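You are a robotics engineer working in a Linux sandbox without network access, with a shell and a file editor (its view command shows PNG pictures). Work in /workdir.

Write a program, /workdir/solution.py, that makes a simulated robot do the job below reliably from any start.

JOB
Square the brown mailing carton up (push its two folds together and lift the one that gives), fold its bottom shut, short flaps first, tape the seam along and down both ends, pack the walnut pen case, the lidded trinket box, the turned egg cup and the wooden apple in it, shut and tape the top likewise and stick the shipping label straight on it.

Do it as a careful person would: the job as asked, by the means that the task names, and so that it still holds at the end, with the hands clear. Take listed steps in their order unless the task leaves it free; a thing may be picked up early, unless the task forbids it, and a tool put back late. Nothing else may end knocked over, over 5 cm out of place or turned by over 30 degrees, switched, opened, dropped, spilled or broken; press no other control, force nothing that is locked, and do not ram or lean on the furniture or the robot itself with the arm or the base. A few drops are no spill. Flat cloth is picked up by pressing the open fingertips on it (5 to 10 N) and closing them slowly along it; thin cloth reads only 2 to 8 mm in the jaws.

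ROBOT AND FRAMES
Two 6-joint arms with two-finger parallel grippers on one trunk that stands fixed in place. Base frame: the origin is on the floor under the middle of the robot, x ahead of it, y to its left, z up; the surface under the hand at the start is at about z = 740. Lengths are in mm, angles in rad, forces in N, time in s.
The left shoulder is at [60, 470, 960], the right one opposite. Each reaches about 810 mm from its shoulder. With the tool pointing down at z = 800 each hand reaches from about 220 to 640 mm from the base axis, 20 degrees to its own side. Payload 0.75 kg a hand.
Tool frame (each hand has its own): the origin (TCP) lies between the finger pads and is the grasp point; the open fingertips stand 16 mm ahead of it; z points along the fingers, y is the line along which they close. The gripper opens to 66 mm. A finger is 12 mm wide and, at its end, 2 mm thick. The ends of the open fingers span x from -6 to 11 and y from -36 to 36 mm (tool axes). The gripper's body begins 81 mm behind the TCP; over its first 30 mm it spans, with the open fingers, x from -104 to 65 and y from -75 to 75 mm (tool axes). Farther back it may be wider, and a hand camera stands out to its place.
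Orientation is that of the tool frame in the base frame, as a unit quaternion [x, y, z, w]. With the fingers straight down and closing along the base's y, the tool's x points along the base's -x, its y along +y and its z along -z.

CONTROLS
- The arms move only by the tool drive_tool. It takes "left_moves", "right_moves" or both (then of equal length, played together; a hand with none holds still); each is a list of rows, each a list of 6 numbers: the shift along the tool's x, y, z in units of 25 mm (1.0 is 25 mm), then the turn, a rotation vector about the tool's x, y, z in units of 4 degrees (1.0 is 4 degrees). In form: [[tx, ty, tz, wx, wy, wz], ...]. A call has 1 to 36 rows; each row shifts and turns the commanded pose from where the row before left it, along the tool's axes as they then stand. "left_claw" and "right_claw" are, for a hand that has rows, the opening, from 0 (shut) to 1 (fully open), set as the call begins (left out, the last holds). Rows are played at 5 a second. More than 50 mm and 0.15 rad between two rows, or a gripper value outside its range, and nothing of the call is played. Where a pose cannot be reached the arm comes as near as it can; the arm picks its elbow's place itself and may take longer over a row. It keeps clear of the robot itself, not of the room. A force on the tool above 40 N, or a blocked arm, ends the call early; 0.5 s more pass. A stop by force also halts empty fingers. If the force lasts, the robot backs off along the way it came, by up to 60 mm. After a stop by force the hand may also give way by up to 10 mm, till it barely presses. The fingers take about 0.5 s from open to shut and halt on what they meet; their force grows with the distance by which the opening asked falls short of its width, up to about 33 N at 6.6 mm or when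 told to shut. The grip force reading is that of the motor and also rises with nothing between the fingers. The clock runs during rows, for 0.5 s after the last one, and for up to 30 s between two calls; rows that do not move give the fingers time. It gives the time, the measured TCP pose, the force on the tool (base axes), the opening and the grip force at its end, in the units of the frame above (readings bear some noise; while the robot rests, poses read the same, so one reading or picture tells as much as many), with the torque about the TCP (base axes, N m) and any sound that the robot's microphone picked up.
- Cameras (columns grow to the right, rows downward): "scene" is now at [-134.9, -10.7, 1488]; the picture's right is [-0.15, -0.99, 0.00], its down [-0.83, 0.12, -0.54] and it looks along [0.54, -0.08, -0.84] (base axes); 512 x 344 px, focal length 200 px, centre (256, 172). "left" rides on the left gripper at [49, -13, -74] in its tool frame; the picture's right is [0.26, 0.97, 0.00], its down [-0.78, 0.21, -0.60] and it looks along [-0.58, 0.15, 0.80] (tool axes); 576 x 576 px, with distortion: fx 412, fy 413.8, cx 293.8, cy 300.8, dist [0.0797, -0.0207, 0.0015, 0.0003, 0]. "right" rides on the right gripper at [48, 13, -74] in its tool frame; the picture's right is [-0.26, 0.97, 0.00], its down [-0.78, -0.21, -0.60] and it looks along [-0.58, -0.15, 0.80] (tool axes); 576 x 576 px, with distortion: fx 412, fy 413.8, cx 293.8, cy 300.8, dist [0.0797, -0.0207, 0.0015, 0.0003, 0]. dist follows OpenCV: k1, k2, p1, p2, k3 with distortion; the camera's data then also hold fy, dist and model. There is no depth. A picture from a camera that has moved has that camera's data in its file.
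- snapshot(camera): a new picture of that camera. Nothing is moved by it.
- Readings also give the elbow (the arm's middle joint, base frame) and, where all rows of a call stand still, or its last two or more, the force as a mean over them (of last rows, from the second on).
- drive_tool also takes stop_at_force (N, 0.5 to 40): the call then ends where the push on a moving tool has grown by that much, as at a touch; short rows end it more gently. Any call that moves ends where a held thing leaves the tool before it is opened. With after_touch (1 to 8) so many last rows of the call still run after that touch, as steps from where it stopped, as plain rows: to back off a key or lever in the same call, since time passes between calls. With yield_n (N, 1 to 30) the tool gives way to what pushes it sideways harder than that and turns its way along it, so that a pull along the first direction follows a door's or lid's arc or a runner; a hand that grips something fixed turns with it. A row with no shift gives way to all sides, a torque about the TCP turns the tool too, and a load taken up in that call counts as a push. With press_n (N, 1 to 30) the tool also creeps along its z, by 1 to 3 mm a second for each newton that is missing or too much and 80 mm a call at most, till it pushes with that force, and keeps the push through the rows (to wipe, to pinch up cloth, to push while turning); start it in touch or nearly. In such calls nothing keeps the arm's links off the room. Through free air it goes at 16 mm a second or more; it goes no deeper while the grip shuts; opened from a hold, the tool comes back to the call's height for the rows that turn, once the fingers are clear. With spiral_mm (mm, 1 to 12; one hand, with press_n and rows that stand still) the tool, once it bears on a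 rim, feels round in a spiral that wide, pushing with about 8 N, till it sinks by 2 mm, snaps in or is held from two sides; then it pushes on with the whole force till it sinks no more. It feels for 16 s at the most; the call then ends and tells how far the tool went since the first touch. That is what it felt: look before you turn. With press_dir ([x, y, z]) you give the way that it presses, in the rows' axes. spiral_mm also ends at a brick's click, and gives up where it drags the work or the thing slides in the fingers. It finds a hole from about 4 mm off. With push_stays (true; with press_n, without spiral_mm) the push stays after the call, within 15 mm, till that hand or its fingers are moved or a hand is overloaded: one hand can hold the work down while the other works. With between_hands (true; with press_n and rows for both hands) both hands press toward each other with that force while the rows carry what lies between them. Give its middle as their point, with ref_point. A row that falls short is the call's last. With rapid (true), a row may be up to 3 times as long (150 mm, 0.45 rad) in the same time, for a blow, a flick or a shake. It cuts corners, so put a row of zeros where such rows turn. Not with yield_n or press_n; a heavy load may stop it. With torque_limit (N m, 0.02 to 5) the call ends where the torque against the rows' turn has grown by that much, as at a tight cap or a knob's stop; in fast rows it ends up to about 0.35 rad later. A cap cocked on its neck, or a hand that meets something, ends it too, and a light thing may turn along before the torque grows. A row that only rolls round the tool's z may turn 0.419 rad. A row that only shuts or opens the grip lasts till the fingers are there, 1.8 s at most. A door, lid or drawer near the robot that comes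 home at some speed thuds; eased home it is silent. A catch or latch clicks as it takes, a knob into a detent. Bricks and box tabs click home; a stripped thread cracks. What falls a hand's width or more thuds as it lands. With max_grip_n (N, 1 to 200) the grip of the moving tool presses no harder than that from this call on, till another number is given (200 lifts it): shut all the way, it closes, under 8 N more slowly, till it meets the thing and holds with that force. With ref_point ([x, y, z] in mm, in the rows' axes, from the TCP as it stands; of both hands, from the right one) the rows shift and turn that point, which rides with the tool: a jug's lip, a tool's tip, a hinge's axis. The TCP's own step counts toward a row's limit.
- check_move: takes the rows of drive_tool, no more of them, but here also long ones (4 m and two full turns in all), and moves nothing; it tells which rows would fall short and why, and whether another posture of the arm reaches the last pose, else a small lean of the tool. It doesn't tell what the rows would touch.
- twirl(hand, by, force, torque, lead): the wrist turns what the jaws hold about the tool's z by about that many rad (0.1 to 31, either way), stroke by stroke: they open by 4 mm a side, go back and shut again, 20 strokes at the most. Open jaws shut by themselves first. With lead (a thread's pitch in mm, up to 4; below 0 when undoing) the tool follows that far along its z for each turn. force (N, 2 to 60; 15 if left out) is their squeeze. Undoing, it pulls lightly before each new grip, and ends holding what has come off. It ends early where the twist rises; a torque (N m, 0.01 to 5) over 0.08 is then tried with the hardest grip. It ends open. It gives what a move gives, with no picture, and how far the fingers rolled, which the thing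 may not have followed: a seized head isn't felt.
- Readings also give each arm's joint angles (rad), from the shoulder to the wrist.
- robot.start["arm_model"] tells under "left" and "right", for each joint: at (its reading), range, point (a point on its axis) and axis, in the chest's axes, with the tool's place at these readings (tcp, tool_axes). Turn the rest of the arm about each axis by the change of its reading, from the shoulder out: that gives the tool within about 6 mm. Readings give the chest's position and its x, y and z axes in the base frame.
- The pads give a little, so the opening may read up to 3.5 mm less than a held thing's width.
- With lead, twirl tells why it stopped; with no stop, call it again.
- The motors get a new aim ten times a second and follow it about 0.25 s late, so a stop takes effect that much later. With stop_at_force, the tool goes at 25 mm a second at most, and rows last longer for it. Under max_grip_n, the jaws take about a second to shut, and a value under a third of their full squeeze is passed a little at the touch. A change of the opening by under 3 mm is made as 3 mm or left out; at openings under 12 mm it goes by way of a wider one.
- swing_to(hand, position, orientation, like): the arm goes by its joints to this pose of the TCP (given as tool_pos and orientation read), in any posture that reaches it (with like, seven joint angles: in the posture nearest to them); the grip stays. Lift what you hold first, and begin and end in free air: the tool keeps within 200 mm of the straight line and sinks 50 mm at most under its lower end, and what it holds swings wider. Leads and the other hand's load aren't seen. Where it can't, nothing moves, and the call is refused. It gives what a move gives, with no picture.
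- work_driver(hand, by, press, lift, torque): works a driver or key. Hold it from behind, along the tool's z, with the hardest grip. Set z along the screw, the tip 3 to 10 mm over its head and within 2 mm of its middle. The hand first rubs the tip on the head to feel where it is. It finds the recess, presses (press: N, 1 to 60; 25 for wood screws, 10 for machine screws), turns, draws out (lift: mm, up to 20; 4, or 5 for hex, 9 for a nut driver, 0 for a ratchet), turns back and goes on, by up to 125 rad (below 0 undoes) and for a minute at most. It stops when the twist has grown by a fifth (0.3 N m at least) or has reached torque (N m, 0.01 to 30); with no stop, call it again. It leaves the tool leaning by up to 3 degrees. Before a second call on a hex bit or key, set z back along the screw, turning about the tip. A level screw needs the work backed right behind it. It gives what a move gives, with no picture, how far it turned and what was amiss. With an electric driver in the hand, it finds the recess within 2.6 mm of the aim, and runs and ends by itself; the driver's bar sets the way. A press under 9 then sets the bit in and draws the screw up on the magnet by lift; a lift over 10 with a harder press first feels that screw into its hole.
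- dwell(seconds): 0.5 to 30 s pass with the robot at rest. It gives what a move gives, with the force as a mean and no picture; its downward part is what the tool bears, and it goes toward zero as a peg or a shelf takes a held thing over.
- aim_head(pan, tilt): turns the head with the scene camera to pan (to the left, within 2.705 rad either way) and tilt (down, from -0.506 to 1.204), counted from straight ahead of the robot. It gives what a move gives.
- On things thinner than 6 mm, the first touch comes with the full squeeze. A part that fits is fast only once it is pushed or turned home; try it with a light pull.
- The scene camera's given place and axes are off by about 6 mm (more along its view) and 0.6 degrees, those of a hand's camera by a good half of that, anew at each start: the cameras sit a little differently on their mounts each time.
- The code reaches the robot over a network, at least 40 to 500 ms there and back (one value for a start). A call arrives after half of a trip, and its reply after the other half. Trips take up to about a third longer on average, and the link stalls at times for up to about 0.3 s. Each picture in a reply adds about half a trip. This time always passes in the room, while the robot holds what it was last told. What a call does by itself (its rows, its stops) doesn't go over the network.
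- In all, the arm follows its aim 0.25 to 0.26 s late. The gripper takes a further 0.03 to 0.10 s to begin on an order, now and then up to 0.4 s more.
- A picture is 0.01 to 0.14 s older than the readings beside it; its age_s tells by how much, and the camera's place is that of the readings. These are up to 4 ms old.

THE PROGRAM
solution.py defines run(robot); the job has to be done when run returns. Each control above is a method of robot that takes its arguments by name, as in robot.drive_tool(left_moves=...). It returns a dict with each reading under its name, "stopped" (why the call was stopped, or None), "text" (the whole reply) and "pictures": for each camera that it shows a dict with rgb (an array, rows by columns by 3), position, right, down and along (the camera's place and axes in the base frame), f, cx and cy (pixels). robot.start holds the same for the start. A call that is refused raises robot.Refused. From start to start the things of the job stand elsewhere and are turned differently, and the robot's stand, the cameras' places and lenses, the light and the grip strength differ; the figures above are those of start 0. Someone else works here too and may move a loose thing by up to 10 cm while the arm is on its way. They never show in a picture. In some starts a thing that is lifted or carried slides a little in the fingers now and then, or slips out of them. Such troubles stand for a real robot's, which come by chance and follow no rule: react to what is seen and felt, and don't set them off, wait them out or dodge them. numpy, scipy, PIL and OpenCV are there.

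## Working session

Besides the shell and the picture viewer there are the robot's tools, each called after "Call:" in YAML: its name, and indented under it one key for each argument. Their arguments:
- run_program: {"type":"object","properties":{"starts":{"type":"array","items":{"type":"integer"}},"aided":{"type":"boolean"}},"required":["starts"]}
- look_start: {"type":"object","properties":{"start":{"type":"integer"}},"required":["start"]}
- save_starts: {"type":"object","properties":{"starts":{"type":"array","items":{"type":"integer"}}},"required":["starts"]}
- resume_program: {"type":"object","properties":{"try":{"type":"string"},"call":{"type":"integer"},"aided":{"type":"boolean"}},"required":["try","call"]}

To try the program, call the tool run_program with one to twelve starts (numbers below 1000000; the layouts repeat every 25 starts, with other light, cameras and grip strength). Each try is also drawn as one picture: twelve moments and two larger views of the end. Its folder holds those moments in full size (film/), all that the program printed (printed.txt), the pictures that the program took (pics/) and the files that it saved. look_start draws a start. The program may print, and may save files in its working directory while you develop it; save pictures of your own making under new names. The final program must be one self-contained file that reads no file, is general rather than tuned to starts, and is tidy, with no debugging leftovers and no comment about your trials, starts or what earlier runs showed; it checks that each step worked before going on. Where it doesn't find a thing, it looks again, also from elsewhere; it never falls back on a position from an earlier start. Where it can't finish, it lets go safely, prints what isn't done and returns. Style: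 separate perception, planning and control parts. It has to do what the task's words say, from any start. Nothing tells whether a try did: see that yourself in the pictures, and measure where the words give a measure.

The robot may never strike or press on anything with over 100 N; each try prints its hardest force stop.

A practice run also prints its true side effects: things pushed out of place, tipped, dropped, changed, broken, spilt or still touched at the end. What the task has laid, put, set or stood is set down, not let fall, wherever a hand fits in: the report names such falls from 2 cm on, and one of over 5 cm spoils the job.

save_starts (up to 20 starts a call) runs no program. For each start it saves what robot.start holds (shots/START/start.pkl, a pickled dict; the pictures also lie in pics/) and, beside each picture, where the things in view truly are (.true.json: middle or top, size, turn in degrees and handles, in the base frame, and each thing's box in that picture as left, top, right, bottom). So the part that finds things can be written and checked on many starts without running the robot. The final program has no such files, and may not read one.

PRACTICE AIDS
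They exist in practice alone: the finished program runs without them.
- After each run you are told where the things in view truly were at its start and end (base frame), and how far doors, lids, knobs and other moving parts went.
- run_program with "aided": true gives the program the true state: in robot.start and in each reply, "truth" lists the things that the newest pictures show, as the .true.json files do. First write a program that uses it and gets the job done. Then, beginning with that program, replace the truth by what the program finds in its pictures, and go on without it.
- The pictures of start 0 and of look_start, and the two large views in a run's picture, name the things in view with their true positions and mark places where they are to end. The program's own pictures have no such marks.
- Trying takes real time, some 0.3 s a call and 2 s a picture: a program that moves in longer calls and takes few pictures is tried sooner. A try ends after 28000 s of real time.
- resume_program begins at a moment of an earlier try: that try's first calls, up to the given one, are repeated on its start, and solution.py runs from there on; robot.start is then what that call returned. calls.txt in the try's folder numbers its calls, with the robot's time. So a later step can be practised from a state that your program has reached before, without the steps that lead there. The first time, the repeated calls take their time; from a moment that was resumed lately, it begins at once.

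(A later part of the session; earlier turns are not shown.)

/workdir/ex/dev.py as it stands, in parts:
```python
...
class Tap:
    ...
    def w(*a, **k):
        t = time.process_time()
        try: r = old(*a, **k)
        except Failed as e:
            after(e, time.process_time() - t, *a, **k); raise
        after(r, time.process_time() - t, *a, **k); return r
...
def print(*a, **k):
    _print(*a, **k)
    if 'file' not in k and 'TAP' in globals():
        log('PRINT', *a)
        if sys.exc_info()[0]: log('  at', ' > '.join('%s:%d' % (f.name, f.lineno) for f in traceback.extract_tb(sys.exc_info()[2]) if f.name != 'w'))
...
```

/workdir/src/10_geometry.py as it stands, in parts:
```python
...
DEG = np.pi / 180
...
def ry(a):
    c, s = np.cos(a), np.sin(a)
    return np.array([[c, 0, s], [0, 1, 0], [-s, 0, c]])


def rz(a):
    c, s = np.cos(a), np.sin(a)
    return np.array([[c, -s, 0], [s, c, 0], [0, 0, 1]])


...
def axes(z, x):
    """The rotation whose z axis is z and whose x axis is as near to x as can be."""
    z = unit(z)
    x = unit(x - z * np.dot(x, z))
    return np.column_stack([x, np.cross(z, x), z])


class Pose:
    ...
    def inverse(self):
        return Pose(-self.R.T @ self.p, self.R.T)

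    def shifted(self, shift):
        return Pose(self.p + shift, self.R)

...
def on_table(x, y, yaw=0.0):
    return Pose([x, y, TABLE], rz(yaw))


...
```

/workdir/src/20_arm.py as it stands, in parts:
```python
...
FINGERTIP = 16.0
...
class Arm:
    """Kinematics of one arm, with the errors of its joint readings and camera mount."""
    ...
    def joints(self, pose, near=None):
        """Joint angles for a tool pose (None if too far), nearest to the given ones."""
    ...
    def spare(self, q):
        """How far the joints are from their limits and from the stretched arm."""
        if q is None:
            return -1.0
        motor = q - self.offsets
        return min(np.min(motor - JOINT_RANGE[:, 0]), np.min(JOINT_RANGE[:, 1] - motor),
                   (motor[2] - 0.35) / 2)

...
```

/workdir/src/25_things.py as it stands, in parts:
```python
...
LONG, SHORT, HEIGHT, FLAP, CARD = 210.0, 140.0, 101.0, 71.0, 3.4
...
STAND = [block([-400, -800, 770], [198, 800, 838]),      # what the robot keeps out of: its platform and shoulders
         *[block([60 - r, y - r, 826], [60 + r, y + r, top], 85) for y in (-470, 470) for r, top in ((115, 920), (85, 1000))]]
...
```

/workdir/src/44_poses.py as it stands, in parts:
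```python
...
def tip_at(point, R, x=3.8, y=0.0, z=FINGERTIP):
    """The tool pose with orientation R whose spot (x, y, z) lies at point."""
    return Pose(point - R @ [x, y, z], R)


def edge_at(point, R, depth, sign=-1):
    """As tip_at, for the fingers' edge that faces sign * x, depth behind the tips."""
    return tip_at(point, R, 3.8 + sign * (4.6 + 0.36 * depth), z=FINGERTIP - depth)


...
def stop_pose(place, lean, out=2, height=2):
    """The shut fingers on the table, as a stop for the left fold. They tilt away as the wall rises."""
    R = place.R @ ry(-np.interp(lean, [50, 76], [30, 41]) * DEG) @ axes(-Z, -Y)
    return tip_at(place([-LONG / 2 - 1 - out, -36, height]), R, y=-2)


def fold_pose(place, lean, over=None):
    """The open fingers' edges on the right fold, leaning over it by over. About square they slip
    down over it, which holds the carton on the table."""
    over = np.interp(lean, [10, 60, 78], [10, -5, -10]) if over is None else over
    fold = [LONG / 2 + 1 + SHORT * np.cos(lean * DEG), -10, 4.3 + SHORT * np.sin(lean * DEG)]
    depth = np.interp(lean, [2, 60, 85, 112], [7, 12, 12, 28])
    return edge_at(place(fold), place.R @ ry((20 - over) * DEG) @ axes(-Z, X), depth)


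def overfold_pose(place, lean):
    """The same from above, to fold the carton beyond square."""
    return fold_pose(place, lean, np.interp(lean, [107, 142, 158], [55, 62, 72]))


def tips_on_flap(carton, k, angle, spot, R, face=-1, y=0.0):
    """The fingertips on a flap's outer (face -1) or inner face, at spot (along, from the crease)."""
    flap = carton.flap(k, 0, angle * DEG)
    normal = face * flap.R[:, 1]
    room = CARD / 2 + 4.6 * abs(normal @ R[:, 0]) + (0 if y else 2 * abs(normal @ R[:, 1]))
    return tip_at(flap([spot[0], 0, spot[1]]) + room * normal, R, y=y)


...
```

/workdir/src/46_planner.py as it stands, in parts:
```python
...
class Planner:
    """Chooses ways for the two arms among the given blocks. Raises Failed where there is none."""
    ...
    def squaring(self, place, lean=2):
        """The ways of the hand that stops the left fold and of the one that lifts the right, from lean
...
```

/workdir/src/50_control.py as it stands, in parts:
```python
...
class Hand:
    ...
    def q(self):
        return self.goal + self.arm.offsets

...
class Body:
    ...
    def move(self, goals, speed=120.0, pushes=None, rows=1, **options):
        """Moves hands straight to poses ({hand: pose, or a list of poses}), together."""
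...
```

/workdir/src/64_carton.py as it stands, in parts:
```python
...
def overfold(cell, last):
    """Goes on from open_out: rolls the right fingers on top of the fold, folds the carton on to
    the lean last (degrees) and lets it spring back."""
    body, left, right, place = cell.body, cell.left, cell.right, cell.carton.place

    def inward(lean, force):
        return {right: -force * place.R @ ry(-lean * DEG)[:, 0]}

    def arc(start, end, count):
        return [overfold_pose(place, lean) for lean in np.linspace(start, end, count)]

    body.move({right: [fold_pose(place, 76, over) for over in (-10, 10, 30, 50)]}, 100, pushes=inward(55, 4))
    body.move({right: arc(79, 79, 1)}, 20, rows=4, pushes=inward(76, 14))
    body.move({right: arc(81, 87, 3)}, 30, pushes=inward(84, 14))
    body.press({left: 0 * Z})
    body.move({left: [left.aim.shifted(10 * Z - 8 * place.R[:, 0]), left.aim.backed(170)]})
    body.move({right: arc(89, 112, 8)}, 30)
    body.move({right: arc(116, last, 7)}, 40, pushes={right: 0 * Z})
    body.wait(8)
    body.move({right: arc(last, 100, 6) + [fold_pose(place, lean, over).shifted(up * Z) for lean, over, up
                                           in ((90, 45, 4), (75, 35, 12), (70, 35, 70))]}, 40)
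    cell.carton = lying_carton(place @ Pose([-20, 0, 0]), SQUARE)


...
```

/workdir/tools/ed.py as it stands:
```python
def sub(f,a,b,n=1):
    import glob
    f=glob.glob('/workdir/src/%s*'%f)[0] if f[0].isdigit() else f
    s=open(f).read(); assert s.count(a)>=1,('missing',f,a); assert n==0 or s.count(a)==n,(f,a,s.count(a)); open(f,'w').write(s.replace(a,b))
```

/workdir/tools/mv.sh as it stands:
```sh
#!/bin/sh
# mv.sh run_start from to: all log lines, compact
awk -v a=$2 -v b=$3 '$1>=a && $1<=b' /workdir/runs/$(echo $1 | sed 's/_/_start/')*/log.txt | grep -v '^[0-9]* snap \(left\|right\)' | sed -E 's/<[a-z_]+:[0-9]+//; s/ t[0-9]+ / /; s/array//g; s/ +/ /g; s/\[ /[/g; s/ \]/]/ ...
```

```bash
cd /workdir && cat src/20_arm.py | sed -n 1,110p; sed -n '/^class Way/,/^def plan_route/p' src/42_routes.py
```

```text
# ======================================================================================
# Arm model
# ======================================================================================

HANDS = ("left", "right")
JOINT_RANGE = np.array([[-3.054, 3.054], [-1.815, 1.221], [0.25, 2.85],
                        [-3.054, 3.054], [-1.832, 2.199], [-3.054, 3.054]])
JOINT_STIFFNESS = np.array([70.0, 450.0, 400.0, 60.0, 120.0, 14.0])    # N m / rad
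UPPER_ARM = np.array([60.0, 0.0, 300.0])
FOREARM = 300.0
WRIST_TO_TCP = 199.7
FINGERTIP = 16.0
FULL_GAP = 66.0
FINGER = np.array([[x, y, z] for z, xs, ys in ((18, (-3, 11), (-2, 4)), (-20, (-15, 22), (0, 17)),
                                               (-50, (-28, 32), (2, 32))) for x in xs for y in ys], float)
TOOL_AXES = ry(np.pi / 2)
CAMERA_MOUNT = {"left": Pose([48.6, -13, -74.2], turn(np.array([-31.17, -23.98, 72.42]) * DEG)),
                "right": Pose([48.6, 13, -74.2], turn(np.array([-25.65, -33.32, 100.8]) * DEG))}


def other_wrist(q):
    """The joint angles that give the same tool pose with the wrist bent the other way."""
    return np.array([*q[:3], wrap(q[3] + np.pi), -q[4], wrap(q[5] + np.pi)])


class Arm:
    """Kinematics of one arm, with the errors of its joint readings and camera mount."""

    def __init__(self, name):
        self.name = name
        self.side = 1.0 if name == "right" else -1.0
        self.shoulder = np.array([60.0, -470.0 * self.side, 960.0])
        self.errors = np.zeros(12)    # six joint offsets, then the camera's shift and turn

    @property
    def offsets(self):
        return self.errors[:6]

    @property
    def mount(self):
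        nominal = CAMERA_MOUNT[self.name]
        return Pose(nominal.p + self.errors[6:9], turn(self.errors[9:]) @ nominal.R)

    def chain(self, q):
        """The tool's pose, and a point on and the direction of each joint's axis."""
        s = self.side
        waist = rz(s * q[0])
        elbow = self.shoulder + waist @ ry(q[1]) @ UPPER_ARM
        fore = waist @ ry(q[1] + q[2] - np.pi / 2)
        wrist = elbow + FOREARM * fore[:, 0]
        hand = fore @ rx(s * q[3]) @ ry(q[4])
        tool = Pose(wrist + WRIST_TO_TCP * hand[:, 0], hand @ rx(s * q[5]) @ TOOL_AXES)
        points = np.array([self.shoulder, self.shoulder, elbow, wrist, wrist, wrist])
        directions = np.array([s * Z, waist[:, 1], waist[:, 1], s * fore[:, 0], hand[:, 1],
                               s * hand[:, 0]])
        return tool, points, directions

    def tool(self, q):
        return self.chain(q)[0]

    def joints(self, pose, near=None):
        """Joint angles for a tool pose (None if too far), nearest to the given ones."""
        s = self.side
        wrist = pose.p - WRIST_TO_TCP * pose.R[:, 2] - self.shoulder
        out, upper = np.hypot(wrist[0], wrist[1]), np.linalg.norm(UPPER_ARM)
        cosine = (wrist @ wrist - upper ** 2 - FOREARM ** 2) / (2 * upper * FOREARM)
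        if abs(cosine) > 1:
            return None
        bend, crook = np.arccos(cosine), np.arctan2(UPPER_ARM[0], UPPER_ARM[2])
        waist = np.arctan2(wrist[1], wrist[0])
        lift = (np.arctan2(out, wrist[2]) - crook
                - np.arctan2(FOREARM * np.sin(bend), upper + FOREARM * cosine))
        M = (rz(waist) @ ry(lift + bend + crook - np.pi / 2)).T @ pose.R @ TOOL_AXES.T
        q = np.array([s * waist, lift, bend + crook, s * np.arctan2(M[1, 0], -M[2, 0]),
                      np.arccos(np.clip(M[0, 0], -1, 1)), s * np.arctan2(M[0, 1], M[0, 2])])
        return q if near is None else min(q, other_wrist(q), key=lambda q: np.abs(q - near)[3:].sum())

    def may_reach(self, point):
        return np.linalg.norm(point - self.shoulder) < 800

    def spare(self, q):
        """How far the joints are from their limits and from the stretched arm."""
        if q is None:
            return -1.0
        motor = q - self.offsets
        return min(np.min(motor - JOINT_RANGE[:, 0]), np.min(JOINT_RANGE[:, 1] - motor),
                   (motor[2] - 0.35) / 2)

    def torques(self, q, force, point):
        """Joint torques (N m) that go with a force at a point."""
        _, points, directions = self.chain(q)
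        return np.sum(np.cross(point - points, force) * directions, axis=1) / 1000

    def stiffness(self, q, point):
        """The matrix that gives the force (N) that shifts a point on the tool (mm)."""
        _, points, directions = self.chain(q)
        J = np.cross(directions, point - points)
        return np.linalg.inv(J.T @ (J / JOINT_STIFFNESS[:, None]) / 1000)

    def friction_lag(self, q, sense):
        """By how much the joints rest off their command after moving in the given sense."""
        tool, points, _ = self.chain(q)
        outward = rz(self.side * q[0])[:, 0]
        reach = (np.array([points[2], points[3], tool.p]) - self.shoulder) @ outward / 1000
        load = reach @ [8.3, 8.9, 3.6]
        middle = np.array([0, 0.07 * load, 0.0, 0, 0.1, 0])
        half = np.array([0.15, 0.25 + 0.08 * abs(load), 0.48, 0.25, 0.2, 0.15])
        return (middle - half * sense) * DEG


class Way:
    """Poses that an arm's tool is to pass with the fingers gap apart. start holds the joint
    angles for the first one. room is the least distance (mm) on the way from an obstacle, from
    the end of the arm's reach, or between the gripper's body and the table."""

    def __init__(self, arm, poses, gap, balls, room, cost=0.0, detail=None):
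        self.arm, self.poses, self.gap, self.cost, self.detail = arm, poses, gap, cost, detail
        self.start, self.room, self.balls, chosen = None, -1000.0, [], None
        first = arm.joints(poses[0])
        for penalty in () if first is None else (0, 12):
            path = [other_wrist(first) if penalty else first]
            while len(path) < len(poses) and path[-1] is not None:
                path.append(arm.joints(poses[len(path)], path[-1]))
            if path[-1] is None:
                return
            if len(path) < 2 or np.abs(np.diff(path, axis=0)).max() < 1.3:
                spare = min(200 * min(min(arm.spare(q), abs(q[4]) - 0.15) for q in path), 60)
                if min(spare, 25) - penalty > min(self.room, 25):
                    chosen, self.start, self.room = path, path[0], spare
            if self.room > 13:
                break
        if self.room > 0:
            self.balls = [arm_balls(arm, q, balls) for q in chosen]
            body = np.concatenate([each[FINGERS:FINGERS + len(BODY_BALLS)] for each in self.balls])
            self.room = min(self.room, room.clearance(np.concatenate(self.balls)),
                            np.min(body[:, 2] - body[:, 3]) - TABLE)

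    def __getitem__(self, index):
        return self.poses[index]


def best_way(arm, options, gap, room, carried=(), enough=25.0):
    """Of options (cost, poses, detail), the way with the most room for its cost, or None."""
    best, top, balls = None, -np.inf, hand_balls(gap, carried)
    for cost, poses, detail in options:
        if enough - cost > top:
            way = Way(arm, poses, gap, balls, room, cost, detail)
            if way.room > 0 and min(way.room, enough) - cost > top:
                best, top = way, min(way.room, enough) - cost
    return best
```

```bash
cd /workdir
cat > tmp/t1.py <<'E'
import glob
exec(''.join(open(f).read() for f in sorted(glob.glob('/workdir/src/*.py'))))
def fp(place, lean, tilt, roll, depth):
    s=np.sign(roll) or 1
    fold = [LONG / 2 + 1 + SHORT * np.cos(lean * DEG), -10, 4.3 + SHORT * np.sin(lean * DEG)]
    R=place.R @ ry(-tilt * DEG) @ axes(-Z, X) @ rz(roll*DEG)
    # lower finger
    down=[ (R@[0,y,0])[2] for y in (1,-1)]; y=1 if down[0]<down[1] else -1
    along=(place.R.T@R@[0,y,0])[1]
    return tip_at(place(np.add(fold,[0,34*np.sign(along),0])), R, -0.8-0.36*depth, y*(34+0.2*depth), FINGERTIP-depth), np.sign(along)
arm=Arm('right')
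for roll in (40,-40):
  for x,y,yaw in ((370,-135,-87),(400,-165,-87),(430,-135,-90),(418,-138,-90),(370,-210,-83),(430,-210,-97),(400,-165,-78)):
    place=on_table(x,y,yaw*DEG); q=arm.joints(fold_pose(place,78)); out=[]
    for lean,tilt in ((87,55),(112,55),(142,55),(142,42),(142,30)):
        P,s=fp(place,lean,tilt,roll,20); q2=arm.joints(P,q)
        out.append('%4.0f %s'%(200*arm.spare(q2), None if q2 is None else np.round(q2[3:],1)))
    print(roll,s,x,y,yaw,np.round(q[3:],1),'|',' | '.join(out))
E
python3 tmp/t1.py; sed -n '/^BODY_BALLS/,/^def arm_balls/p' src/42_routes.py src/40_paths.py
```

```text
40 -1.0 370 -135 -87 [ 0.7  0.9 -1.8] |   83 [-0.6  1.8  0.1] |   59 [-0.5  1.9  0.1] |   41 [-0.5  2.   0.1] |   83 [-0.4  1.7  0.1] |  103 [-0.3  1.5  0.1]
40 -1.0 400 -165 -87 [ 0.7  0.9 -1.9] |   93 [-0.6  1.7  0. ] |   70 [-0.6  1.8  0. ] |   54 [-0.6  1.9  0.1] |   88 [-0.4  1.7  0.1] |  107 [-0.3  1.5  0.1]
40 -1.0 430 -135 -90 [ 0.7  0.9 -1.7] |   70 [-0.6  1.9 -0. ] |   42 [-0.6  2.  -0. ] |    8 [-0.6  2.2 -0.1] |   51 [-0.4  1.9  0. ] |   77 [-0.3  1.6  0. ]
40 -1.0 418 -138 -90 [ 0.7  0.9 -1.7] |   73 [-0.6  1.8  0. ] |   46 [-0.6  2.   0. ] |   18 [-0.6  2.1 -0. ] |   60 [-0.4  1.8  0.1] |   84 [-0.3  1.6  0.1]
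40 -1.0 370 -210 -83 [ 0.6  1.  -2. ] |  121 [-0.7  1.6  0. ] |  102 [-0.6  1.7  0.1] |   93 [-0.6  1.7  0.1] |  124 [-0.5  1.5  0.1] |  137 [-0.4  1.3  0. ]
40 -1.0 430 -210 -97 [ 0.7  0.9 -1.8] |   88 [-0.6  1.8  0.1] |   66 [-0.6  1.9  0.1] |   49 [-0.5  2.   0.1] |   88 [-0.4  1.7  0.1] |  107 [-0.3  1.5  0.1]
40 -1.0 400 -165 -78 [ 0.6  1.1 -1.9] |  112 [-0.7  1.6 -0.1] |   91 [-0.7  1.7 -0. ] |   72 [-0.6  1.8  0. ] |   98 [-0.5  1.6 -0. ] |  113 [-0.4  1.4 -0. ]
-40 1.0 370 -135 -87 [ 0.7  0.9 -1.8] |   81 [-0.6  1.8 -1.3] |   56 [-0.6  1.9 -1.3] |   35 [-0.6  2.  -1.3] |   75 [-0.4  1.8 -1.3] |   96 [-0.3  1.5 -1.3]
-40 1.0 400 -165 -87 [ 0.7  0.9 -1.9] |   90 [-0.7  1.7 -1.4] |   67 [-0.6  1.9 -1.4] |   48 [-0.6  2.  -1.4] |   79 [-0.5  1.7 -1.4] |   98 [-0.4  1.5 -1.4]
-40 1.0 430 -135 -90 [ 0.7  0.9 -1.7] |   66 [-0.7  1.9 -1.4] |   36 [-0.6  2.  -1.5] | -200 None |   38 [-0.5  1.9 -1.4] |   67 [-0.3  1.7 -1.4]
-40 1.0 418 -138 -90 [ 0.7  0.9 -1.7] |   70 [-0.6  1.8 -1.4] |   41 [-0.6  2.  -1.4] |    4 [-0.6  2.2 -1.5] |   49 [-0.5  1.9 -1.4] |   75 [-0.3  1.6 -1.4]
-40 1.0 370 -210 -83 [ 0.6  1.  -2. ] |  119 [-0.7  1.6 -1.4] |   99 [-0.7  1.7 -1.4] |   89 [-0.6  1.8 -1.3] |  116 [-0.5  1.5 -1.3] |  130 [-0.4  1.3 -1.4]
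-40 1.0 430 -210 -97 [ 0.7  0.9 -1.8] |   86 [-0.6  1.8 -1.4] |   62 [-0.6  1.9 -1.4] |   43 [-0.6  2.  -1.4] |   79 [-0.4  1.7 -1.3] |   99 [-0.3  1.5 -1.3]
-40 1.0 400 -165 -78 [ 0.6  1.1 -1.9] |  109 [-0.8  1.7 -1.5] |   87 [-0.7  1.8 -1.5] |   62 [-0.7  1.8 -1.4] |   88 [-0.5  1.6 -1.4] |  104 [-0.4  1.4 -1.5]
BODY_BALLS = np.array([[x, y, -92, 18] for x in (-20, 12) for y in (-62, -31, 0, 31, 62)]
                      + [[x, y, -122, 25] for x in (-81, -53) for y in (-10, 10)]
                      + [[54, -10, -86, 19], [54, 10, -86, 19], [-10, 0, -122, 33],
                         [0, 0, -165, 38], [0, 0, -200, 40]])
FINGERS = 2 * len(FINGER_BALLS)


def balls_in(part):
    """Balls that cover a block."""
    radius = max(part.size.min() * 0.62, 14.0)
    counts = np.ceil(part.size / (1.62 * radius)).astype(int)
    grid = itertools.product(*[((np.arange(n) + 0.5) / n - 0.5) * s for n, s in zip(counts, part.size)])
    centres = part.pose(list(grid))
    return np.column_stack([centres, np.full(len(centres), radius)])


def hand_balls(gap, carried=()):
    """The gripper, and the blocks that it carries, as balls in the tool's frame."""
    finger = FINGER_BALLS + [0, gap / 2, 0, 0]
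    return np.concatenate([finger, finger * [1, -1, 1, 1], BODY_BALLS, *map(balls_in, carried)])


def arm_balls(arm, q, balls):
```

```bash
cd /workdir && cat tools/ed.py tools/go.sh && python3 - <<'E'
import sys; sys.path.append('tools')
from ed import sub
sub('44','''def fold_pose(place, lean, over=None):
    """The open fingers' edges on the right fold, leaning over it by over. About square they slip
    down over it, which holds the carton on the table."""
    over = np.interp(lean, [10, 60, 78], [10, -5, -10]) if over is None else over
    fold = [LONG / 2 + 1 + SHORT * np.cos(lean * DEG), -10, 4.3 + SHORT * np.sin(lean * DEG)]
    depth = np.interp(lean, [2, 60, 85, 112], [7, 12, 12, 28])
    return edge_at(place(fold), place.R @ ry((20 - over) * DEG) @ axes(-Z, X), depth)


def overfold_pose(place, lean):
    """The same from above, to fold the carton beyond square."""
    return fold_pose(place, lean, np.interp(lean, [107, 142, 158], [55, 62, 72]))
''','''def fold_pose(place, lean, tilt=None):
    """The open fingers' edges on the right fold, the tool tilted over the carton by tilt. Far over, it
    is rolled so that its body clears the carton; then only the near finger bears on the fold."""
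    tilt = np.interp(lean, [10, 60, 78], [-10, -25, -30]) if tilt is None else tilt
    share = np.clip((tilt - 5) / 35, 0, 1)
    fold = [LONG / 2 + 1 + SHORT * np.cos(lean * DEG), 10 * share - 44, 4.3 + SHORT * np.sin(lean * DEG)]
    depth = np.interp(lean, [2, 60], [7, 12]) + 8 * share
    R = place.R @ ry(-tilt * DEG) @ axes(-Z, X) @ rz(40 * share * DEG)
    return tip_at(place(fold), R, -0.8 - 0.36 * depth, 34 + 4 * share, FINGERTIP - depth)


def overfold_pose(place, lean):
    """The same from above, so steeply that the carton folds beyond square rather than slides."""
    return fold_pose(place, lean, np.interp(lean, [79, 87, 115, 142], [45, 55, 55, 44]))
''')
sub('64','''    body.move({right: [fold_pose(place, 76, over) for over in (-10, 10, 30, 50)]}, 100, pushes=inward(55, 4))
    body.move({right: arc(79, 79, 1)}, 20, rows=4, pushes=inward(76, 14))
    body.move({right: arc(81, 87, 3)}, 30, pushes=inward(84, 14))
''','''    body.move({right: [fold_pose(place, 77, tilt) for tilt in (-30, -10, 5, 20)]}, 100, pushes=inward(55, 4))
    body.move({right: [fold_pose(place, 78, 32), *arc(80, 80, 1)]}, 60, pushes=inward(68, 8))
    body.move({right: arc(82, 87, 3)}, 30, pushes=inward(84, 14))
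''')
sub('64','''    body.move({right: arc(last, 100, 6) + [fold_pose(place, lean, over).shifted(up * Z) for lean, over, up
                                           in ((90, 45, 4), (75, 35, 12), (70, 35, 70))]}, 40)
''','''    body.move({right: arc(last, 100, 6) + [overfold_pose(place, lean).shifted(up * Z)
                                           for lean, up in ((90, 4), (80, 16), (78, 70))]}, 40)
''')
E
cat > tmp/t1.py <<'E'
import glob
exec(''.join(open(f).read() for f in sorted(glob.glob('/workdir/src/*.py'))))
place=on_table(400,-165,-90*DEG)
for lean,tilt in ((2,None),(60,None),(77,-10),(77,20),(80,45),(87,55),(142,44)):
    P=place.inverse()@fold_pose(place,lean,tilt)
    print(lean,tilt,*[np.round(P(v),1) for v in ([3.8,34,16],[3.8,-34,16],[-104,28,-100],[-104,-28,-100],[-37,76,-81])], 'top %.0f'%(4.3+140*np.sin(lean*DEG)+1.7))
E
python3 tmp/t1.py; ls runs/067_start4/ck* runs/066_start0/ck*
```

```text
def sub(f,a,b,n=1):
    import glob
    f=glob.glob('/workdir/src/%s*'%f)[0] if f[0].isdigit() else f
    s=open(f).read(); assert s.count(a)>=1,('missing',f,a); assert n==0 or s.count(a)==n,(f,a,s.count(a)); open(f,'w').write(s.replace(a,b))
#!/bin/sh
# tools/go.sh "python for DEV" : builds solution.py with the harness
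cd /workdir; cat src/*.py ex/dev.py > solution.py; echo "DEV.update($1)" >> solution.py; [ -n "$2" ] && cat $2 >> solution.py; python3 -m py_compile solution.py
2 None [251.7 -44.    1.1] [251.7  24.    1.1] [165.7 -38.  134. ] [165.7  18.  134. ] [228.4 -86.  103.7] top 11
60 None [179.  -44.  110.9] [179.   24.  110.9] [130.3 -38.  261.6] [130.3  18.  261.6] [183.  -86.  216.1] top 127
77 -10 [144.2 -44.  127.3] [144.2  24.  127.3] [ 58.2 -38.  260.3] [ 58.2  18.  260.3] [120.9 -86.  230. ] top 142
77 20 [152.4 -41.1 129.7] [171.2  23.9 136.6] [ 17.6  -3.6 204.1] [ 33.1  50.  209.7] [ 70.9 -69.2 203.3] top 142
80 45 [152.7 -38.5 136.2] [183.6  13.6 167.1] [ 15.   35.4 162.6] [ 40.4  78.3 188.1] [ 42.9 -44.5 163.6] top 144
87 55 [136.4 -38.5 142.1] [161.4  13.6 178. ] [ -3.8  35.4 144.2] [ 16.8  78.3 173.7] [ 23.5 -44.5 150.1] top 146
142 44 [ 17.9 -38.5  84.2] [ 49.4  13.6 114.5] [-119.3   35.4  112.9] [-93.4  78.3 137.9] [-91.4 -44.5 113.5] top 92
runs/066_start0/ck_00_0000.pkl
runs/066_start0/ck_01_0043.pkl
runs/066_start0/ck_02_0170.pkl
runs/067_start4/ck_00_0000.pkl
runs/067_start4/ck_01_0051.pkl
runs/067_start4/ck_02_0131.pkl
```

```bash
cd /workdir && python3 - <<'E'
import sys; sys.path.append('tools')
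from ed import sub
sub('44','rz(40 * share * DEG)','rz(48 * share * DEG)')
sub('44','[45, 55, 55, 44]','[45, 52, 52, 44]')
E
sed -i 's/(87,55)/(87,52)/' tmp/t1.py; python3 tmp/t1.py | tail -3; tools/go.sh "src='67_4',call=131,tries=0,last='square the carton up'"
```

```text
80 45 [152.1 -40.1 135.7] [187.9   5.4 171.4] [ 22.3  44.  169.9] [ 51.7  81.5 199.3] [ 42.2 -37.9 162.9] top 144
87 52 [135.8 -40.1 140.4] [166.9   5.4 180.2] [  2.7  44.  158.4] [ 28.3  81.5 191.2] [ 23.3 -37.9 154. ] top 146
142 44 [ 17.4 -40.1  83.7] [ 53.7   5.4 118.8] [-111.9   44.   120.1] [-81.9  81.5 149. ] [-92.1 -37.9 112.8] top 92
```

Call:
resume_program:
  try: "067_start4"
  call: 131
  aided: true

```text
start 4: the program ran to its end; ended at 262 s after 3 calls; force stops 0; side effects: none; picture: runs/068_start4/film.png
truly, at the start (base frame, mm): brown mailing carton middle [405.0, -150.0, 742.0], turned -90.0 degrees; walnut pen case middle [667.0, -227.0, 753.0], turned -71.0 degrees; brown mailing carton inside top [360.0, -150.0, 813.0], turned -90.0 degrees; lidded trinket box middle [514.0, 12.0, 761.0], turned -66.0 degrees; turned egg cup middle [420.0, 12.0, 761.0], turned 89.0 degrees; wooden apple middle [360.0, 170.0, 760.0], turned -154.0 degrees; shipping label middle [598.0, 80.0, 815.0], turned -90.0 degrees; brown mailing carton front bottom flap middle [319.0, -150.0, 742.0], turned to 0.0 degrees (shut 90.0, open 0.0); brown mailing carton back bottom flap middle [319.0, -290.0, 751.0], turned to 0.0 degrees (shut 90.0, open 0.0); brown mailing carton back wall middle [405.0, -290.0, 751.0], turned to 178.0 degrees (shut 90.0, open 0.0); brown mailing carton left bottom flap middle [323.0, -115.0, 748.0], turned to 0.0 degrees (shut 90.0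, open 0.0); brown mailing carton left wall middle [405.0, -115.0, 748.0], turned to 2.0 degrees (shut 90.0, open 0.0); brown mailing carton front top flap middle [491.0, -150.0, 742.0], turned to 0.0 degrees (shut 90.0, open 0.0); brown mailing carton back top flap middle [491.0, -290.0, 751.0], turned to 0.0 degrees (shut 90.0, open 0.0); brown mailing carton left top flap middle [487.0, -115.0, 748.0], turned to 0.0 degrees (shut 90.0, open 0.0); red tape gun middle [434.0, -526.0, 769.0], turned 10.0 degrees
truly, at the end (base frame, mm): brown mailing carton middle [405.0, -150.0, 742.0], turned -90.0 degrees; walnut pen case middle [667.0, -227.0, 753.0], turned -71.0 degrees; brown mailing carton inside top [360.0, -150.0, 813.0], turned -90.0 degrees; lidded trinket box middle [566.0, -444.0, 761.0], turned 174.0 degrees; turned egg cup middle [307.0, -503.0, 761.0], turned -16.0 degrees; wooden apple middle [277.0, -438.0, 760.0], turned -19.0 degrees; shipping label middle [598.0, 80.0, 815.0], turned -90.0 degrees; red tape gun middle [434.0, -526.0, 769.0], turned 10.0 degrees
truly, parts that move: brown mailing carton front bottom flap turns from 90 (shut) to 0 (open) degrees: 0 at the start, 0 to 0 on the way, 0 at the end; brown mailing carton back bottom flap turns from 90 (shut) to 0 (open) degrees: 0 at the start, 0 to 0 on the way, 0 at the end; brown mailing carton back wall turns from 90 (shut) to 0 (open) degrees: 178 at the start, 178 to 178 on the way, 178 at the end; brown mailing carton left bottom flap turns from 90 (shut) to 0 (open) degrees: 0 at the start, 0 to 0 on the way, 0 at the end; brown mailing carton left wall turns from 90 (shut) to 0 (open) degrees: 2 at the start, 2 to 2 on the way, 2 at the end; brown mailing carton front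 top flap turns from 90 (shut) to 0 (open) degrees: 0 at the start, 0 to 0 on the way, 0 at the end; brown mailing carton back top flap turns from 90 (shut) to 0 (open) degrees: 0 at the start, 0 to 0 on the way, 0 at the end; brown mailing carton left top flap turns from 90 (shut) to 0 (open) degrees: 0 at the start, 0 to 0 on the way, 0 at the end
Trouble with the step 'square the carton up': there is no room or reach to lift the right fold.
failed at call 134
ended at call 134
```

```bash
cd /workdir && python3 - <<'E'
import sys; sys.path.append('tools')
from ed import sub
sub('46','''                + [overfold_pose(place, each) for each in (78, 110, 145)])''','''                + [fold_pose(place, 78, 10)] + [overfold_pose(place, each) for each in (78, 115, 145)])''')
E
LAST='square the carton up' python3 tools/mock.py 4 0 2>&1 | tail -4 | cut -c1-200; tools/go.sh "src='67_4',call=131,tries=0,last='square the carton up'"
```

```text
   workplace as is 0 [] 1s
LAYOUT 0
   workplace [(428, -185, -87)] ['trinket box', 'apple', 'pen case', 'egg cup'] 7s
   workplace as is 0 [] 1s
```

Call:
resume_program:
  try: "067_start4"
  call: 131
  aided: true

```text
start 4: the program ran to its end; ended at 356 s after 50 calls; force stops 0; side effects: none; picture: runs/069_start4/film.png
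truly, at the start (base frame, mm): brown mailing carton middle [405.0, -150.0, 742.0], turned -90.0 degrees; walnut pen case middle [667.0, -227.0, 753.0], turned -71.0 degrees; brown mailing carton inside top [360.0, -150.0, 813.0], turned -90.0 degrees; lidded trinket box middle [514.0, 12.0, 761.0], turned -66.0 degrees; turned egg cup middle [420.0, 12.0, 761.0], turned 89.0 degrees; wooden apple middle [360.0, 170.0, 760.0], turned -154.0 degrees; shipping label middle [598.0, 80.0, 815.0], turned -90.0 degrees; brown mailing carton front bottom flap middle [319.0, -150.0, 742.0], turned to 0.0 degrees (shut 90.0, open 0.0); brown mailing carton back bottom flap middle [319.0, -290.0, 751.0], turned to 0.0 degrees (shut 90.0, open 0.0); brown mailing carton back wall middle [405.0, -290.0, 751.0], turned to 178.0 degrees (shut 90.0, open 0.0); brown mailing carton left bottom flap middle [323.0, -115.0, 748.0], turned to 0.0 degrees (shut 90.0, open 0.0); brown mailing carton left wall middle [405.0, -115.0, 748.0], turned to 2.0 degrees (shut 90.0, open 0.0); brown mailing carton front top flap middle [491.0, -150.0, 742.0], turned to 0.0 degrees (shut 90.0, open 0.0); brown mailing carton back top flap middle [491.0, -290.0, 751.0], turned to 0.0 degrees (shut 90.0, open 0.0); brown mailing carton left top flap middle [487.0, -115.0, 748.0], turned to 0.0 degrees (shut 90.0, open 0.0); red tape gun middle [434.0, -526.0, 769.0], turned 10.0 degrees
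truly, at the end (base frame, mm): brown mailing carton middle [420.0, -89.0, 742.0], turned -90.0 degrees; walnut pen case middle [667.0, -227.0, 753.0], turned -71.0 degrees; brown mailing carton inside top [375.0, -88.0, 813.0], turned -90.0 degrees; lidded trinket box middle [566.0, -444.0, 761.0], turned 174.0 degrees; turned egg cup middle [307.0, -503.0, 761.0], turned -16.0 degrees; wooden apple middle [277.0, -438.0, 760.0], turned -19.0 degrees; shipping label middle [598.0, 80.0, 815.0], turned -90.0 degrees; red tape gun middle [434.0, -526.0, 769.0], turned 10.0 degrees; brown mailing carton back bottom flap middle [333.0, -208.0, 818.0], turned to 0.0 degrees (shut 90.0, open 0.0)
truly, parts that move: brown mailing carton front bottom flap turns from 90 (shut) to 0 (open) degrees: 0 at the start, 0 to 0.1 on the way, 0.1 at the end; brown mailing carton back bottom flap turns from 90 (shut) to 0 (open) degrees: 0 at the start, 0 to 0 on the way, 0 at the end; brown mailing carton back wall turns from 90 (shut) to 0 (open) degrees: 178 at the start, 102.5 to 178 on the way, 148.9 at the end; brown mailing carton left bottom flap turns from 90 (shut) to 0 (open) degrees: 0 at the start, 0 to 0 on the way, 0 at the end; brown mailing carton left wall turns from 90 (shut) to 0 (open) degrees: 2 at the start, 2 to 77.5 on the way, 31.1 at the end; brown mailing carton front top flap turns from 90 (shut) to 0 (open) degrees: 0 at the start, 0 to 0.5 on the way, 0.5 at the end; brown mailing carton back top flap turns from 90 (shut) to 0 (open) degrees: 0 at the start, 0 to 0 on the way, 0 at the end; brown mailing carton left top flap turns from 90 (shut) to 0 (open) degrees: 0 at the start, 0 to 0 on the way, 0 at the end
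Trouble with the step 'square the carton up': there is no room or reach to lift the right fold.
failed at call 181
ended at call 181
```

```bash
cd /workdir && W=130 tools/mv.sh 069_4 160 200 | grep "overfold\|TRACK\|STOP\|PRINT"
```

```text
167 overfold:2421| r [409 -308 892] lag [-2 5 -5] F [-6 -7 12] push [-0 2 -3] gap 66
168 overfold:2422| r [402 -308 906] lag [-1 3 -3] F [-6 -9 12] push [-0 3 -7] gap 65
169 overfold:2423| r [401 -291 911] lag [-1 6 -3] F [-7 -9 19] push [-0 1 -13] gap 64
170 overfold:2424| l [384 -23 752] lag [-3 -4 -0] F [-1 2 -2] gap 0
171 overfold:2425| l [380 83 881] lag [-0 -0 -0] F [3 -2 -2] gap 0
172 overfold:2426| r [396 -221 888] lag [3 -3 9] F [-3 -2 1] push [-0 1 -13] gap 66
173 overfold:2427| r [402 -171 852] lag [-2 1 -1] F [-2 -4 0] gap 66
175 overfold:2429| r [402 -310 973] lag [-1 1 -1] F [1 2 -3] gap 66
181 TRACK track_lean:2362 [429 -147 780] yaw -89 lean 31 [0 0 0 0] err [1 -0 -0] spread 0 yaw -0 1s
181 PRINT Trouble with the step 'square the carton up': there is no room or reach to lift the right fold.
181 PRINT failed at call 181
181 PRINT ended at call 181
```

```bash
cd /workdir && python3 - <<'E'
import sys,re; sys.path.append('tools')
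from ed import sub
s=open('src/44_poses.py').read()
a=s.index('def fold_pose('); b=s.index('def tips_on_flap')
s=s[:a]+'''def fold_pose(place, lean, tilt=None, rolled=0.0):
    """The open fingers' edges on the right fold, the tool tilted over the carton by tilt. Rolled (up
    to 1), only the near finger bears on it, and more steeply from above."""
    tilt = np.interp(lean, [10, 60, 78], [-10, -25, -30]) if tilt is None else tilt
    fold = [LONG / 2 + 1 + SHORT * np.cos(lean * DEG), 10 * rolled - 44, 4.3 + SHORT * np.sin(lean * DEG)]
    depth = np.interp(lean, [2, 60], [7, 12]) + 10 * rolled
    R = place.R @ ry(-tilt * DEG) @ axes(-Z, X) @ rz(48 * rolled * DEG)
    return tip_at(place(fold), R, -0.8 - 0.38 * depth, 34 + 10 * rolled, FINGERTIP - depth)


def overfold_pose(place, lean):
    """The same beyond square, so steeply that the carton folds rather than slides."""
    return fold_pose(place, lean, np.interp(lean, [115, 142], [48, 40]), 1)


'''+s[b:]
open('src/44_poses.py','w').write(s)
sub('44','np.interp(lean, [50, 76], [30, 41])','np.interp(lean, [45, 76], [30, 47])')
sub('46','''                + [fold_pose(place, 78, 10)] + [overfold_pose(place, each) for each in (78, 115, 145)])''','''                + [fold_pose(place, 78, 5), fold_pose(place, 90, 35)] + [overfold_pose(place, each) for each in (90, 115, 145)])''')
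sub('64','''    body.move({right: [fold_pose(place, 77, tilt) for tilt in (-30, -10, 5, 20)]}, 100, pushes=inward(55, 4))
    body.move({right: [fold_pose(place, 78, 32), *arc(80, 80, 1)]}, 60, pushes=inward(68, 8))
    body.move({right: arc(82, 87, 3)}, 30, pushes=inward(84, 14))
''','''    body.move({right: [fold_pose(place, 76, tilt) for tilt in (-30, -10, 10, 30)]}, 100, pushes=inward(55, 3))
    body.move({right: [fold_pose(place, lean, 30) for lean in (81, 86, 92)]}, 30, pushes=inward(60, 6))
    body.move({right: [fold_pose(place, 92, 30 + 18 * share, share) for share in (0.25, 0.5, 0.75, 1)]}, 60, pushes=inward(82, 9))
''')
sub('64','arc(89, 112, 8)','arc(94, 112, 6)')
E
cat > tmp/t1.py <<'E'
import glob
exec(''.join(open(f).read() for f in sorted(glob.glob('/workdir/src/*.py'))))
pl=Planner(Arm('left'),Arm('right'),STAND)
for x,y,yaw in ((370,-135,-87),(400,-165,-87),(430,-135,-90),(418,-138,-90),(370,-210,-83),(430,-210,-97),(400,-165,-78)):
    try: print(x,y,yaw,[round(w.room) for w in pl.squaring(on_table(x,y,yaw*DEG))])
    except Failed as e: print(x,y,yaw,e)
E
python3 tmp/t1.py; tools/go.sh "src='67_4',call=131,tries=0,last='square the carton up'"
```

```text
370 -135 -87 [11, 57]
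400 -165 -87 [11, 58]
430 -135 -90 [11, 54]
418 -138 -90 [11, 56]
370 -210 -83 [11, 60]
430 -210 -97 [7, 58]
400 -165 -78 there is no room or reach to stop the left fold
```

```bash
cd /workdir && cat > tmp/t1.py <<'E'
import glob
for t in (41,47):
  exec(''.join(open(f).read() for f in sorted(glob.glob('/workdir/src/*.py'))).replace('[45, 76], [30, 47]','[45, 76], [30, %d]'%t))
  pl=Planner(Arm('left'),Arm('right'),STAND)
  for yaw in (-78,-83,-87,-93,-97):
    out=[]
    for x,y in ((370,-135),(400,-135),(430,-135),(370,-165),(400,-165),(430,-165),(370,-210),(400,-210),(430,-210)):
      try: out.append(round(pl.squaring(on_table(x,y,yaw*DEG))[0].room))
      except Failed as e: out.append(None)
    print(t,yaw,out)
E
python3 tmp/t1.py
```

```text
41 -78 [15, 22, 24, 11, 21, 24, 16, 24, 24]
41 -83 [24, 24, 24, 24, 24, 24, 24, 24, 24]
41 -87 [24, 24, 24, 24, 24, 24, 24, 24, 24]
41 -93 [24, 24, 24, 24, 24, 24, 24, 24, 17]
41 -97 [24, 24, 24, 24, 24, 24, 24, 24, 7]
47 -78 [None, None, None, None, None, 11, None, 11, 11]
47 -83 [None, 11, 11, None, 11, 11, 11, 11, 11]
47 -87 [11, 11, 11, 11, 11, 11, 11, 11, 11]
47 -93 [11, 11, 11, 11, 11, 11, 11, 11, 11]
47 -97 [11, 11, 11, 11, 11, 11, 11, 11, 7]
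```

Call:
resume_program:
  try: "067_start4"
  call: 131
  aided: true

```text
start 4: the program ran to its end; ended at 353 s after 46 calls; force stops 0; side effects: none; picture: runs/070_start4/film.png
truly, at the start (base frame, mm): brown mailing carton middle [405.0, -150.0, 742.0], turned -90.0 degrees; walnut pen case middle [667.0, -227.0, 753.0], turned -71.0 degrees; brown mailing carton inside top [360.0, -150.0, 813.0], turned -90.0 degrees; lidded trinket box middle [514.0, 12.0, 761.0], turned -66.0 degrees; turned egg cup middle [420.0, 12.0, 761.0], turned 89.0 degrees; wooden apple middle [360.0, 170.0, 760.0], turned -154.0 degrees; shipping label middle [598.0, 80.0, 815.0], turned -90.0 degrees; brown mailing carton front bottom flap middle [319.0, -150.0, 742.0], turned to 0.0 degrees (shut 90.0, open 0.0); brown mailing carton back bottom flap middle [319.0, -290.0, 751.0], turned to 0.0 degrees (shut 90.0, open 0.0); brown mailing carton back wall middle [405.0, -290.0, 751.0], turned to 178.0 degrees (shut 90.0, open 0.0); brown mailing carton left bottom flap middle [323.0, -115.0, 748.0], turned to 0.0 degrees (shut 90.0, open 0.0); brown mailing carton left wall middle [405.0, -115.0, 748.0], turned to 2.0 degrees (shut 90.0, open 0.0); brown mailing carton front top flap middle [491.0, -150.0, 742.0], turned to 0.0 degrees (shut 90.0, open 0.0); brown mailing carton back top flap middle [491.0, -290.0, 751.0], turned to 0.0 degrees (shut 90.0, open 0.0); brown mailing carton left top flap middle [487.0, -115.0, 748.0], turned to 0.0 degrees (shut 90.0, open 0.0); red tape gun middle [434.0, -526.0, 769.0], turned 10.0 degrees
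truly, at the end (base frame, mm): brown mailing carton middle [428.0, -135.0, 742.0], turned -85.0 degrees; walnut pen case middle [667.0, -227.0, 753.0], turned -71.0 degrees; lidded trinket box middle [566.0, -444.0, 761.0], turned 174.0 degrees; turned egg cup middle [307.0, -503.0, 761.0], turned -16.0 degrees; wooden apple middle [277.0, -438.0, 760.0], turned -19.0 degrees; shipping label middle [598.0, 80.0, 815.0], turned -90.0 degrees; brown mailing carton right bottom flap middle [355.0, -246.0, 813.0], turned to 1.2 degrees (shut 90.0, open 0.0); red tape gun middle [434.0, -526.0, 769.0], turned 10.0 degrees; brown mailing carton back bottom flap middle [341.0, -138.0, 885.0], turned to 1.3 degrees (shut 90.0, open 0.0)
truly, parts that move: brown mailing carton front bottom flap turns from 90 (shut) to 0 (open) degrees: 0 at the start, 0 to 1 on the way, 1 at the end; brown mailing carton back bottom flap turns from 90 (shut) to 0 (open) degrees: 0 at the start, 0 to 1.3 on the way, 1.3 at the end; brown mailing carton back wall turns from 90 (shut) to 0 (open) degrees: 178 at the start, 45 to 178 on the way, 88.1 at the end; brown mailing carton left bottom flap turns from 90 (shut) to 0 (open) degrees: 0 at the start, -0.1 to 0 on the way, -0 at the end; brown mailing carton left wall turns from 90 (shut) to 0 (open) degrees: 2 at the start, 2 to 135 on the way, 91.9 at the end; brown mailing carton front top flap turns from 90 (shut) to 0 (open) degrees: 0 at the start, 0 to 0.9 on the way, 0.9 at the end; brown mailing carton back top flap turns from 90 (shut) to 0 (open) degrees: 0 at the start, 0 to 0 on the way, -0 at the end; brown mailing carton left top flap turns from 90 (shut) to 0 (open) degrees: 0 at the start, 0 to 0 on the way, -0 at the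 end
ended at call 177
```

```bash
cd /workdir && W=130 tools/mv.sh 070_4 160 200 | grep "overfold\|TRACK\|STOP\|PRINT"
```

```text
163 overfold:2420| r [405 -289 886] lag [0 -0 0] F [-2 -4 0] push [-0 1 -2] gap 66
164 overfold:2421| r [402 -249 888] lag [2 -1 1] F [-3 -6 1] push [-0 3 -5] gap 66
165 overfold:2422| r [398 -271 910] lag [4 -7 -1] F [-6 -2 11] push [-0 1 -8] gap 65
166 overfold:2423| l [380 -26 751] lag [-0 -0 0] F [-3 5 7] gap 0
167 overfold:2424| l [379 95 869] lag [-0 1 -2] F [3 -2 -2] gap 0
168 overfold:2425| r [396 -224 896] lag [6 -7 2] F [-4 -3 6] push [-0 1 -8] gap 65
169 overfold:2426| r [407 -179 864] lag [-4 2 -13] F [-6 -7 21] gap 64
171 overfold:2428| r [404 -314 977] lag [-0 0 -1] F [0 1 -2] gap 66
177 TRACK track_lean:2361 [437 -130 813] yaw -84 lean 92 [0 0 0 0] err [1 0 -0] spread 0 yaw 0 0s
177 PRINT ended at call 177
```

```bash
cd /workdir
sed -i 's/\[45, 76\], \[30, 47\]/[45, 76], [30, 44]/' src/44_poses.py; W=175 tools/mv.sh 067_2 518 640 | grep -v "begin\|settle\|park\|claw\|release" | cut -c1-185 | awk 'NR<22 || !/trace/'
```

```text
521 spread_flaps:2495| l [367 -8 903] lag [-0 -1 5] F [0 -1 1] gap 0| r [314 -73 906] lag [-0 2 2] F [-1 1 2] gap 0
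526 trace:1878| l [375 -3 909] lag [-1 0 0] F [-2 2 -1] push [-0 0 0] gap 0| r [308 -77 910] lag [-0 0 -0] F [3 4 -1] push [0 -0 0] gap 0
527 trace:1878| l [380 1 910] lag [0 1 1] F [2 -2 -2] push [-0 0 0] gap 0| r [300 -83 911] lag [0 0 -0] F [2 3 -2] push [-0 -0 0] gap 0
528 trace:1878| l [381 5 910] lag [5 2 1] F [3 -5 1] push [-0 1 1] gap 0| r [295 -87 912] lag [-1 -1 -1] F [3 5 0] push [-0 -0 0] gap 0
529 trace:1878| l [385 10 912] lag [8 4 -1] F [-4 0 2] push [0 1 2] gap 0| r [289 -94 912] lag [-1 -0 -1] F [4 6 0] push [-0 -0 -0] gap 0
530 trace:1878| l [392 15 911] lag [8 4 -2] F [-4 -3 6] push [2 1 1] gap 0| r [283 -100 911] lag [-1 -0 -2] F [5 6 1] push [-1 -1 -1] gap 0
531 trace:1878| l [403 26 906] lag [2 0 0] F [-9 2 2] push [3 1 0] gap 0| r [276 -105 909] lag [-1 -0 -3] F [4 5 3] push [-1 -1 -3] gap 0
532 trace:1878| l [410 29 903] lag [2 1 -1] F [-10 2 0] push [4 0 0] gap 0| r [270 -111 904] lag [-0 0 -2] F [4 4 4] push [-2 -2 -5] gap 0
533 trace:1878| l [418 34 898] lag [-0 1 -1] F [-9 2 2] push [5 0 -0] gap 0| r [262 -116 897] lag [1 0 -0] F [2 5 4] push [-3 -2 -7] gap 0
534 trace:1878| l [424 39 892] lag [-1 1 -0] F [-10 2 2] push [4 1 -0] gap 0| r [257 -121 891] lag [1 0 -0] F [2 3 3] push [-2 -1 -7] gap 0
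535 trace:1878| l [430 44 884] lag [-2 0 0] F [-9 1 3] push [3 2 -1] gap 0| r [254 -123 883] lag [1 -0 1] F [1 2 5] push [-1 -0 -7] gap 0
536 trace:1878| l [431 46 880] lag [0 2 -2] F [-6 -2 4] push [2 3 -1] gap 0| r [251 -128 877] lag [-0 0 0] F [2 1 6] push [-1 -0 -6] gap 0
537 trace:1878| l [454 70 867] lag [-18 -18 3] F [0 0 1] push [2 4 -2] gap 0| r [244 -133 867] lag [2 2 3] F [1 0 1] push [-1 -0 -6] gap 0
538 trace:1878| l [436 55 856] lag [0 -2 5] F [7 -5 -1] push [-0 1 -1] gap 0| r [245 -132 860] lag [0 -0 1] F [0 -3 1] push [0 1 -4] gap 0
539 trace:1878| l [437 54 853] lag [-0 -1 -0] F [5 -4 -1] push [0 0 2] gap 0| r [246 -132 852] lag [-0 0 1] F [-1 -2 1] push [0 1 -3] gap 0
540 trace:1878| l [436 52 843] lag [0 -0 1] F [7 -6 -1] push [0 -0 2] gap 0| r [246 -131 843] lag [0 0 0] F [-1 -2 1] push [0 1 -3] gap 0
541 trace:1878| l [434 50 837] lag [-1 -0 -0] F [6 -5 -1] push [0 -0 3] gap 0| r [245 -123 842] lag [4 -5 -5] F [-6 -8 15] push [0 1 -2] gap 0
542 trace:1878| l [431 47 832] lag [0 1 -0] F [7 -6 -1] push [0 0 2] gap 0| r [245 -122 842] lag [5 -4 -9] F [-11 -11 23] push [1 -1 -6] gap 0
543 trace:1878| l [431 48 831] lag [0 0 0] F [6 -6 -1] push [-0 0 2] gap 0| r [246 -122 841] lag [4 -5 -9] F [-13 -6 23] push [2 -2 -10] gap 0
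544 spread_flaps:2498| l [419 38 943] lag [0 -0 2] F [2 -1 -2] gap 0| r [264 -116 946] lag [-1 -0 -1] F [0 0 -2] gap 0
549 snap scene btf=-35
551 TRACK spread_flaps:2502 [373 -89 792] yaw -40 lean 90 [-35 0 -31 0] err [1 1 0] spread 0 yaw 0 1s
551 PRINT Trouble with the step 'spread the flaps': the flaps don't stay spread.
551 at attempt:2786 > <lambda>:2730 > spread_flaps:2503
551 PRINT failed at call 551
554 snap scene btf=-35
556 TRACK spread_flaps:2494 [373 -88 792] yaw -40 lean 90 [-35 0 -31 0] err [1 1 0] spread 0 yaw 0 1s
556 WAY spread the flaps room 34 cost 0 left
556 WAY spread the flaps room 4 cost 6 right
560 spread_flaps:2495| l [383 10 908] lag [-0 -1 1] F [-1 -1 0] gap 0| r [268 -113 907] lag [-0 0 2] F [1 1 2] gap 0
578 spread_flaps:2498| l [412 44 927] lag [1 -0 3] F [0 -1 -2] gap 0| r [241 -144 927] lag [-0 -0 0] F [1 0 -2] gap 0
583 snap scene btf=-65
585 TRACK spread_flaps:2502 [371 -86 792] yaw -39 lean 90 [-65 0 -62 0] err [1 1 0] spread 0 yaw 0 1s
585 STEP 9 pack the pen case t966
586 snap scene btf=-65
588 TRACK fetch:2304 [371 -86 792] yaw -38 lean 90 [-65 0 -62 0] err [1 1 0] spread 0 yaw 0 0s
589 snap scene btf=-65
589 SIGHT pen case None False [647 -146] -82 0s
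589 SIGHT trinket box None True [283 -410] 90 err [4 -1] 0 age 0 0s
589 SIGHT egg cup None True [284 -485] 60 err [4 -0] 0 age 0 0s
589 SIGHT apple None True [588 -440] 15 err [6 1] 0 age 0 0s
590 snap scene btf=-65
590 SIGHT pen case None False [647 -146] -82 0s
592 SIGHT pen case left False [647 -146] -82 0s
595 SIGHT pen case left False [647 -146] -82 0s
599 SIGHT pen case right True [643 -149] -83 err [-1 0] 0 age 0 0s
599 MOVING None 0s
599 WAY take the tape gun room 16 cost 0 right
599 MOVING None 0s
599 WAY take the tape gun room 16 cost 0 right
599 MOVING None 0s
603 SIGHT pen case right True [646 -149] -86 err [1 0] -2 age 0 0s
606 rake:2180| r [690 -196 776] lag [-1 -1 -2] F [0 0 1] gap 0
616 rake:2184| r [639 -207 827] lag [-0 -0 1] F [0 0 -2] gap 0
619 snap scene btf=-65
621 TRACK fetch:2304 [371 -86 792] yaw -38 lean 90 [-65 0 -62 0] err [1 1 0] spread 0 yaw 0 0s
622 snap scene btf=-65
622 SIGHT pen case None False [620 -145] -111 0s
622 SIGHT trinket box None True [283 -410] 90 err [3 -1] 0 age 0 0s
622 SIGHT egg cup None True [285 -484] 60 err [4 -0] 0 age 0 0s
622 SIGHT apple None True [588 -440] 15 err [6 0] 0 age 0 0s
623 snap scene btf=-65
623 SIGHT pen case None False [620 -145] -111 0s
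625 SIGHT pen case left False [620 -145] -111 0s
629 SIGHT pen case left False [620 -145] -111 0s
632 SIGHT pen case right False [620 -145] -111 0s
634 SIGHT pen case right False [620 -145] -111 0s
636 SIGHT pen case right False [620 -145] -111 0s
636 PRINT Trouble with the step 'pack the pen case': the pen case isn't to be seen.
636 at attempt:2786 > <lambda>:2731 > pack:2329 > fetch:2305 > seek:2067
636 PRINT failed at call 636
```

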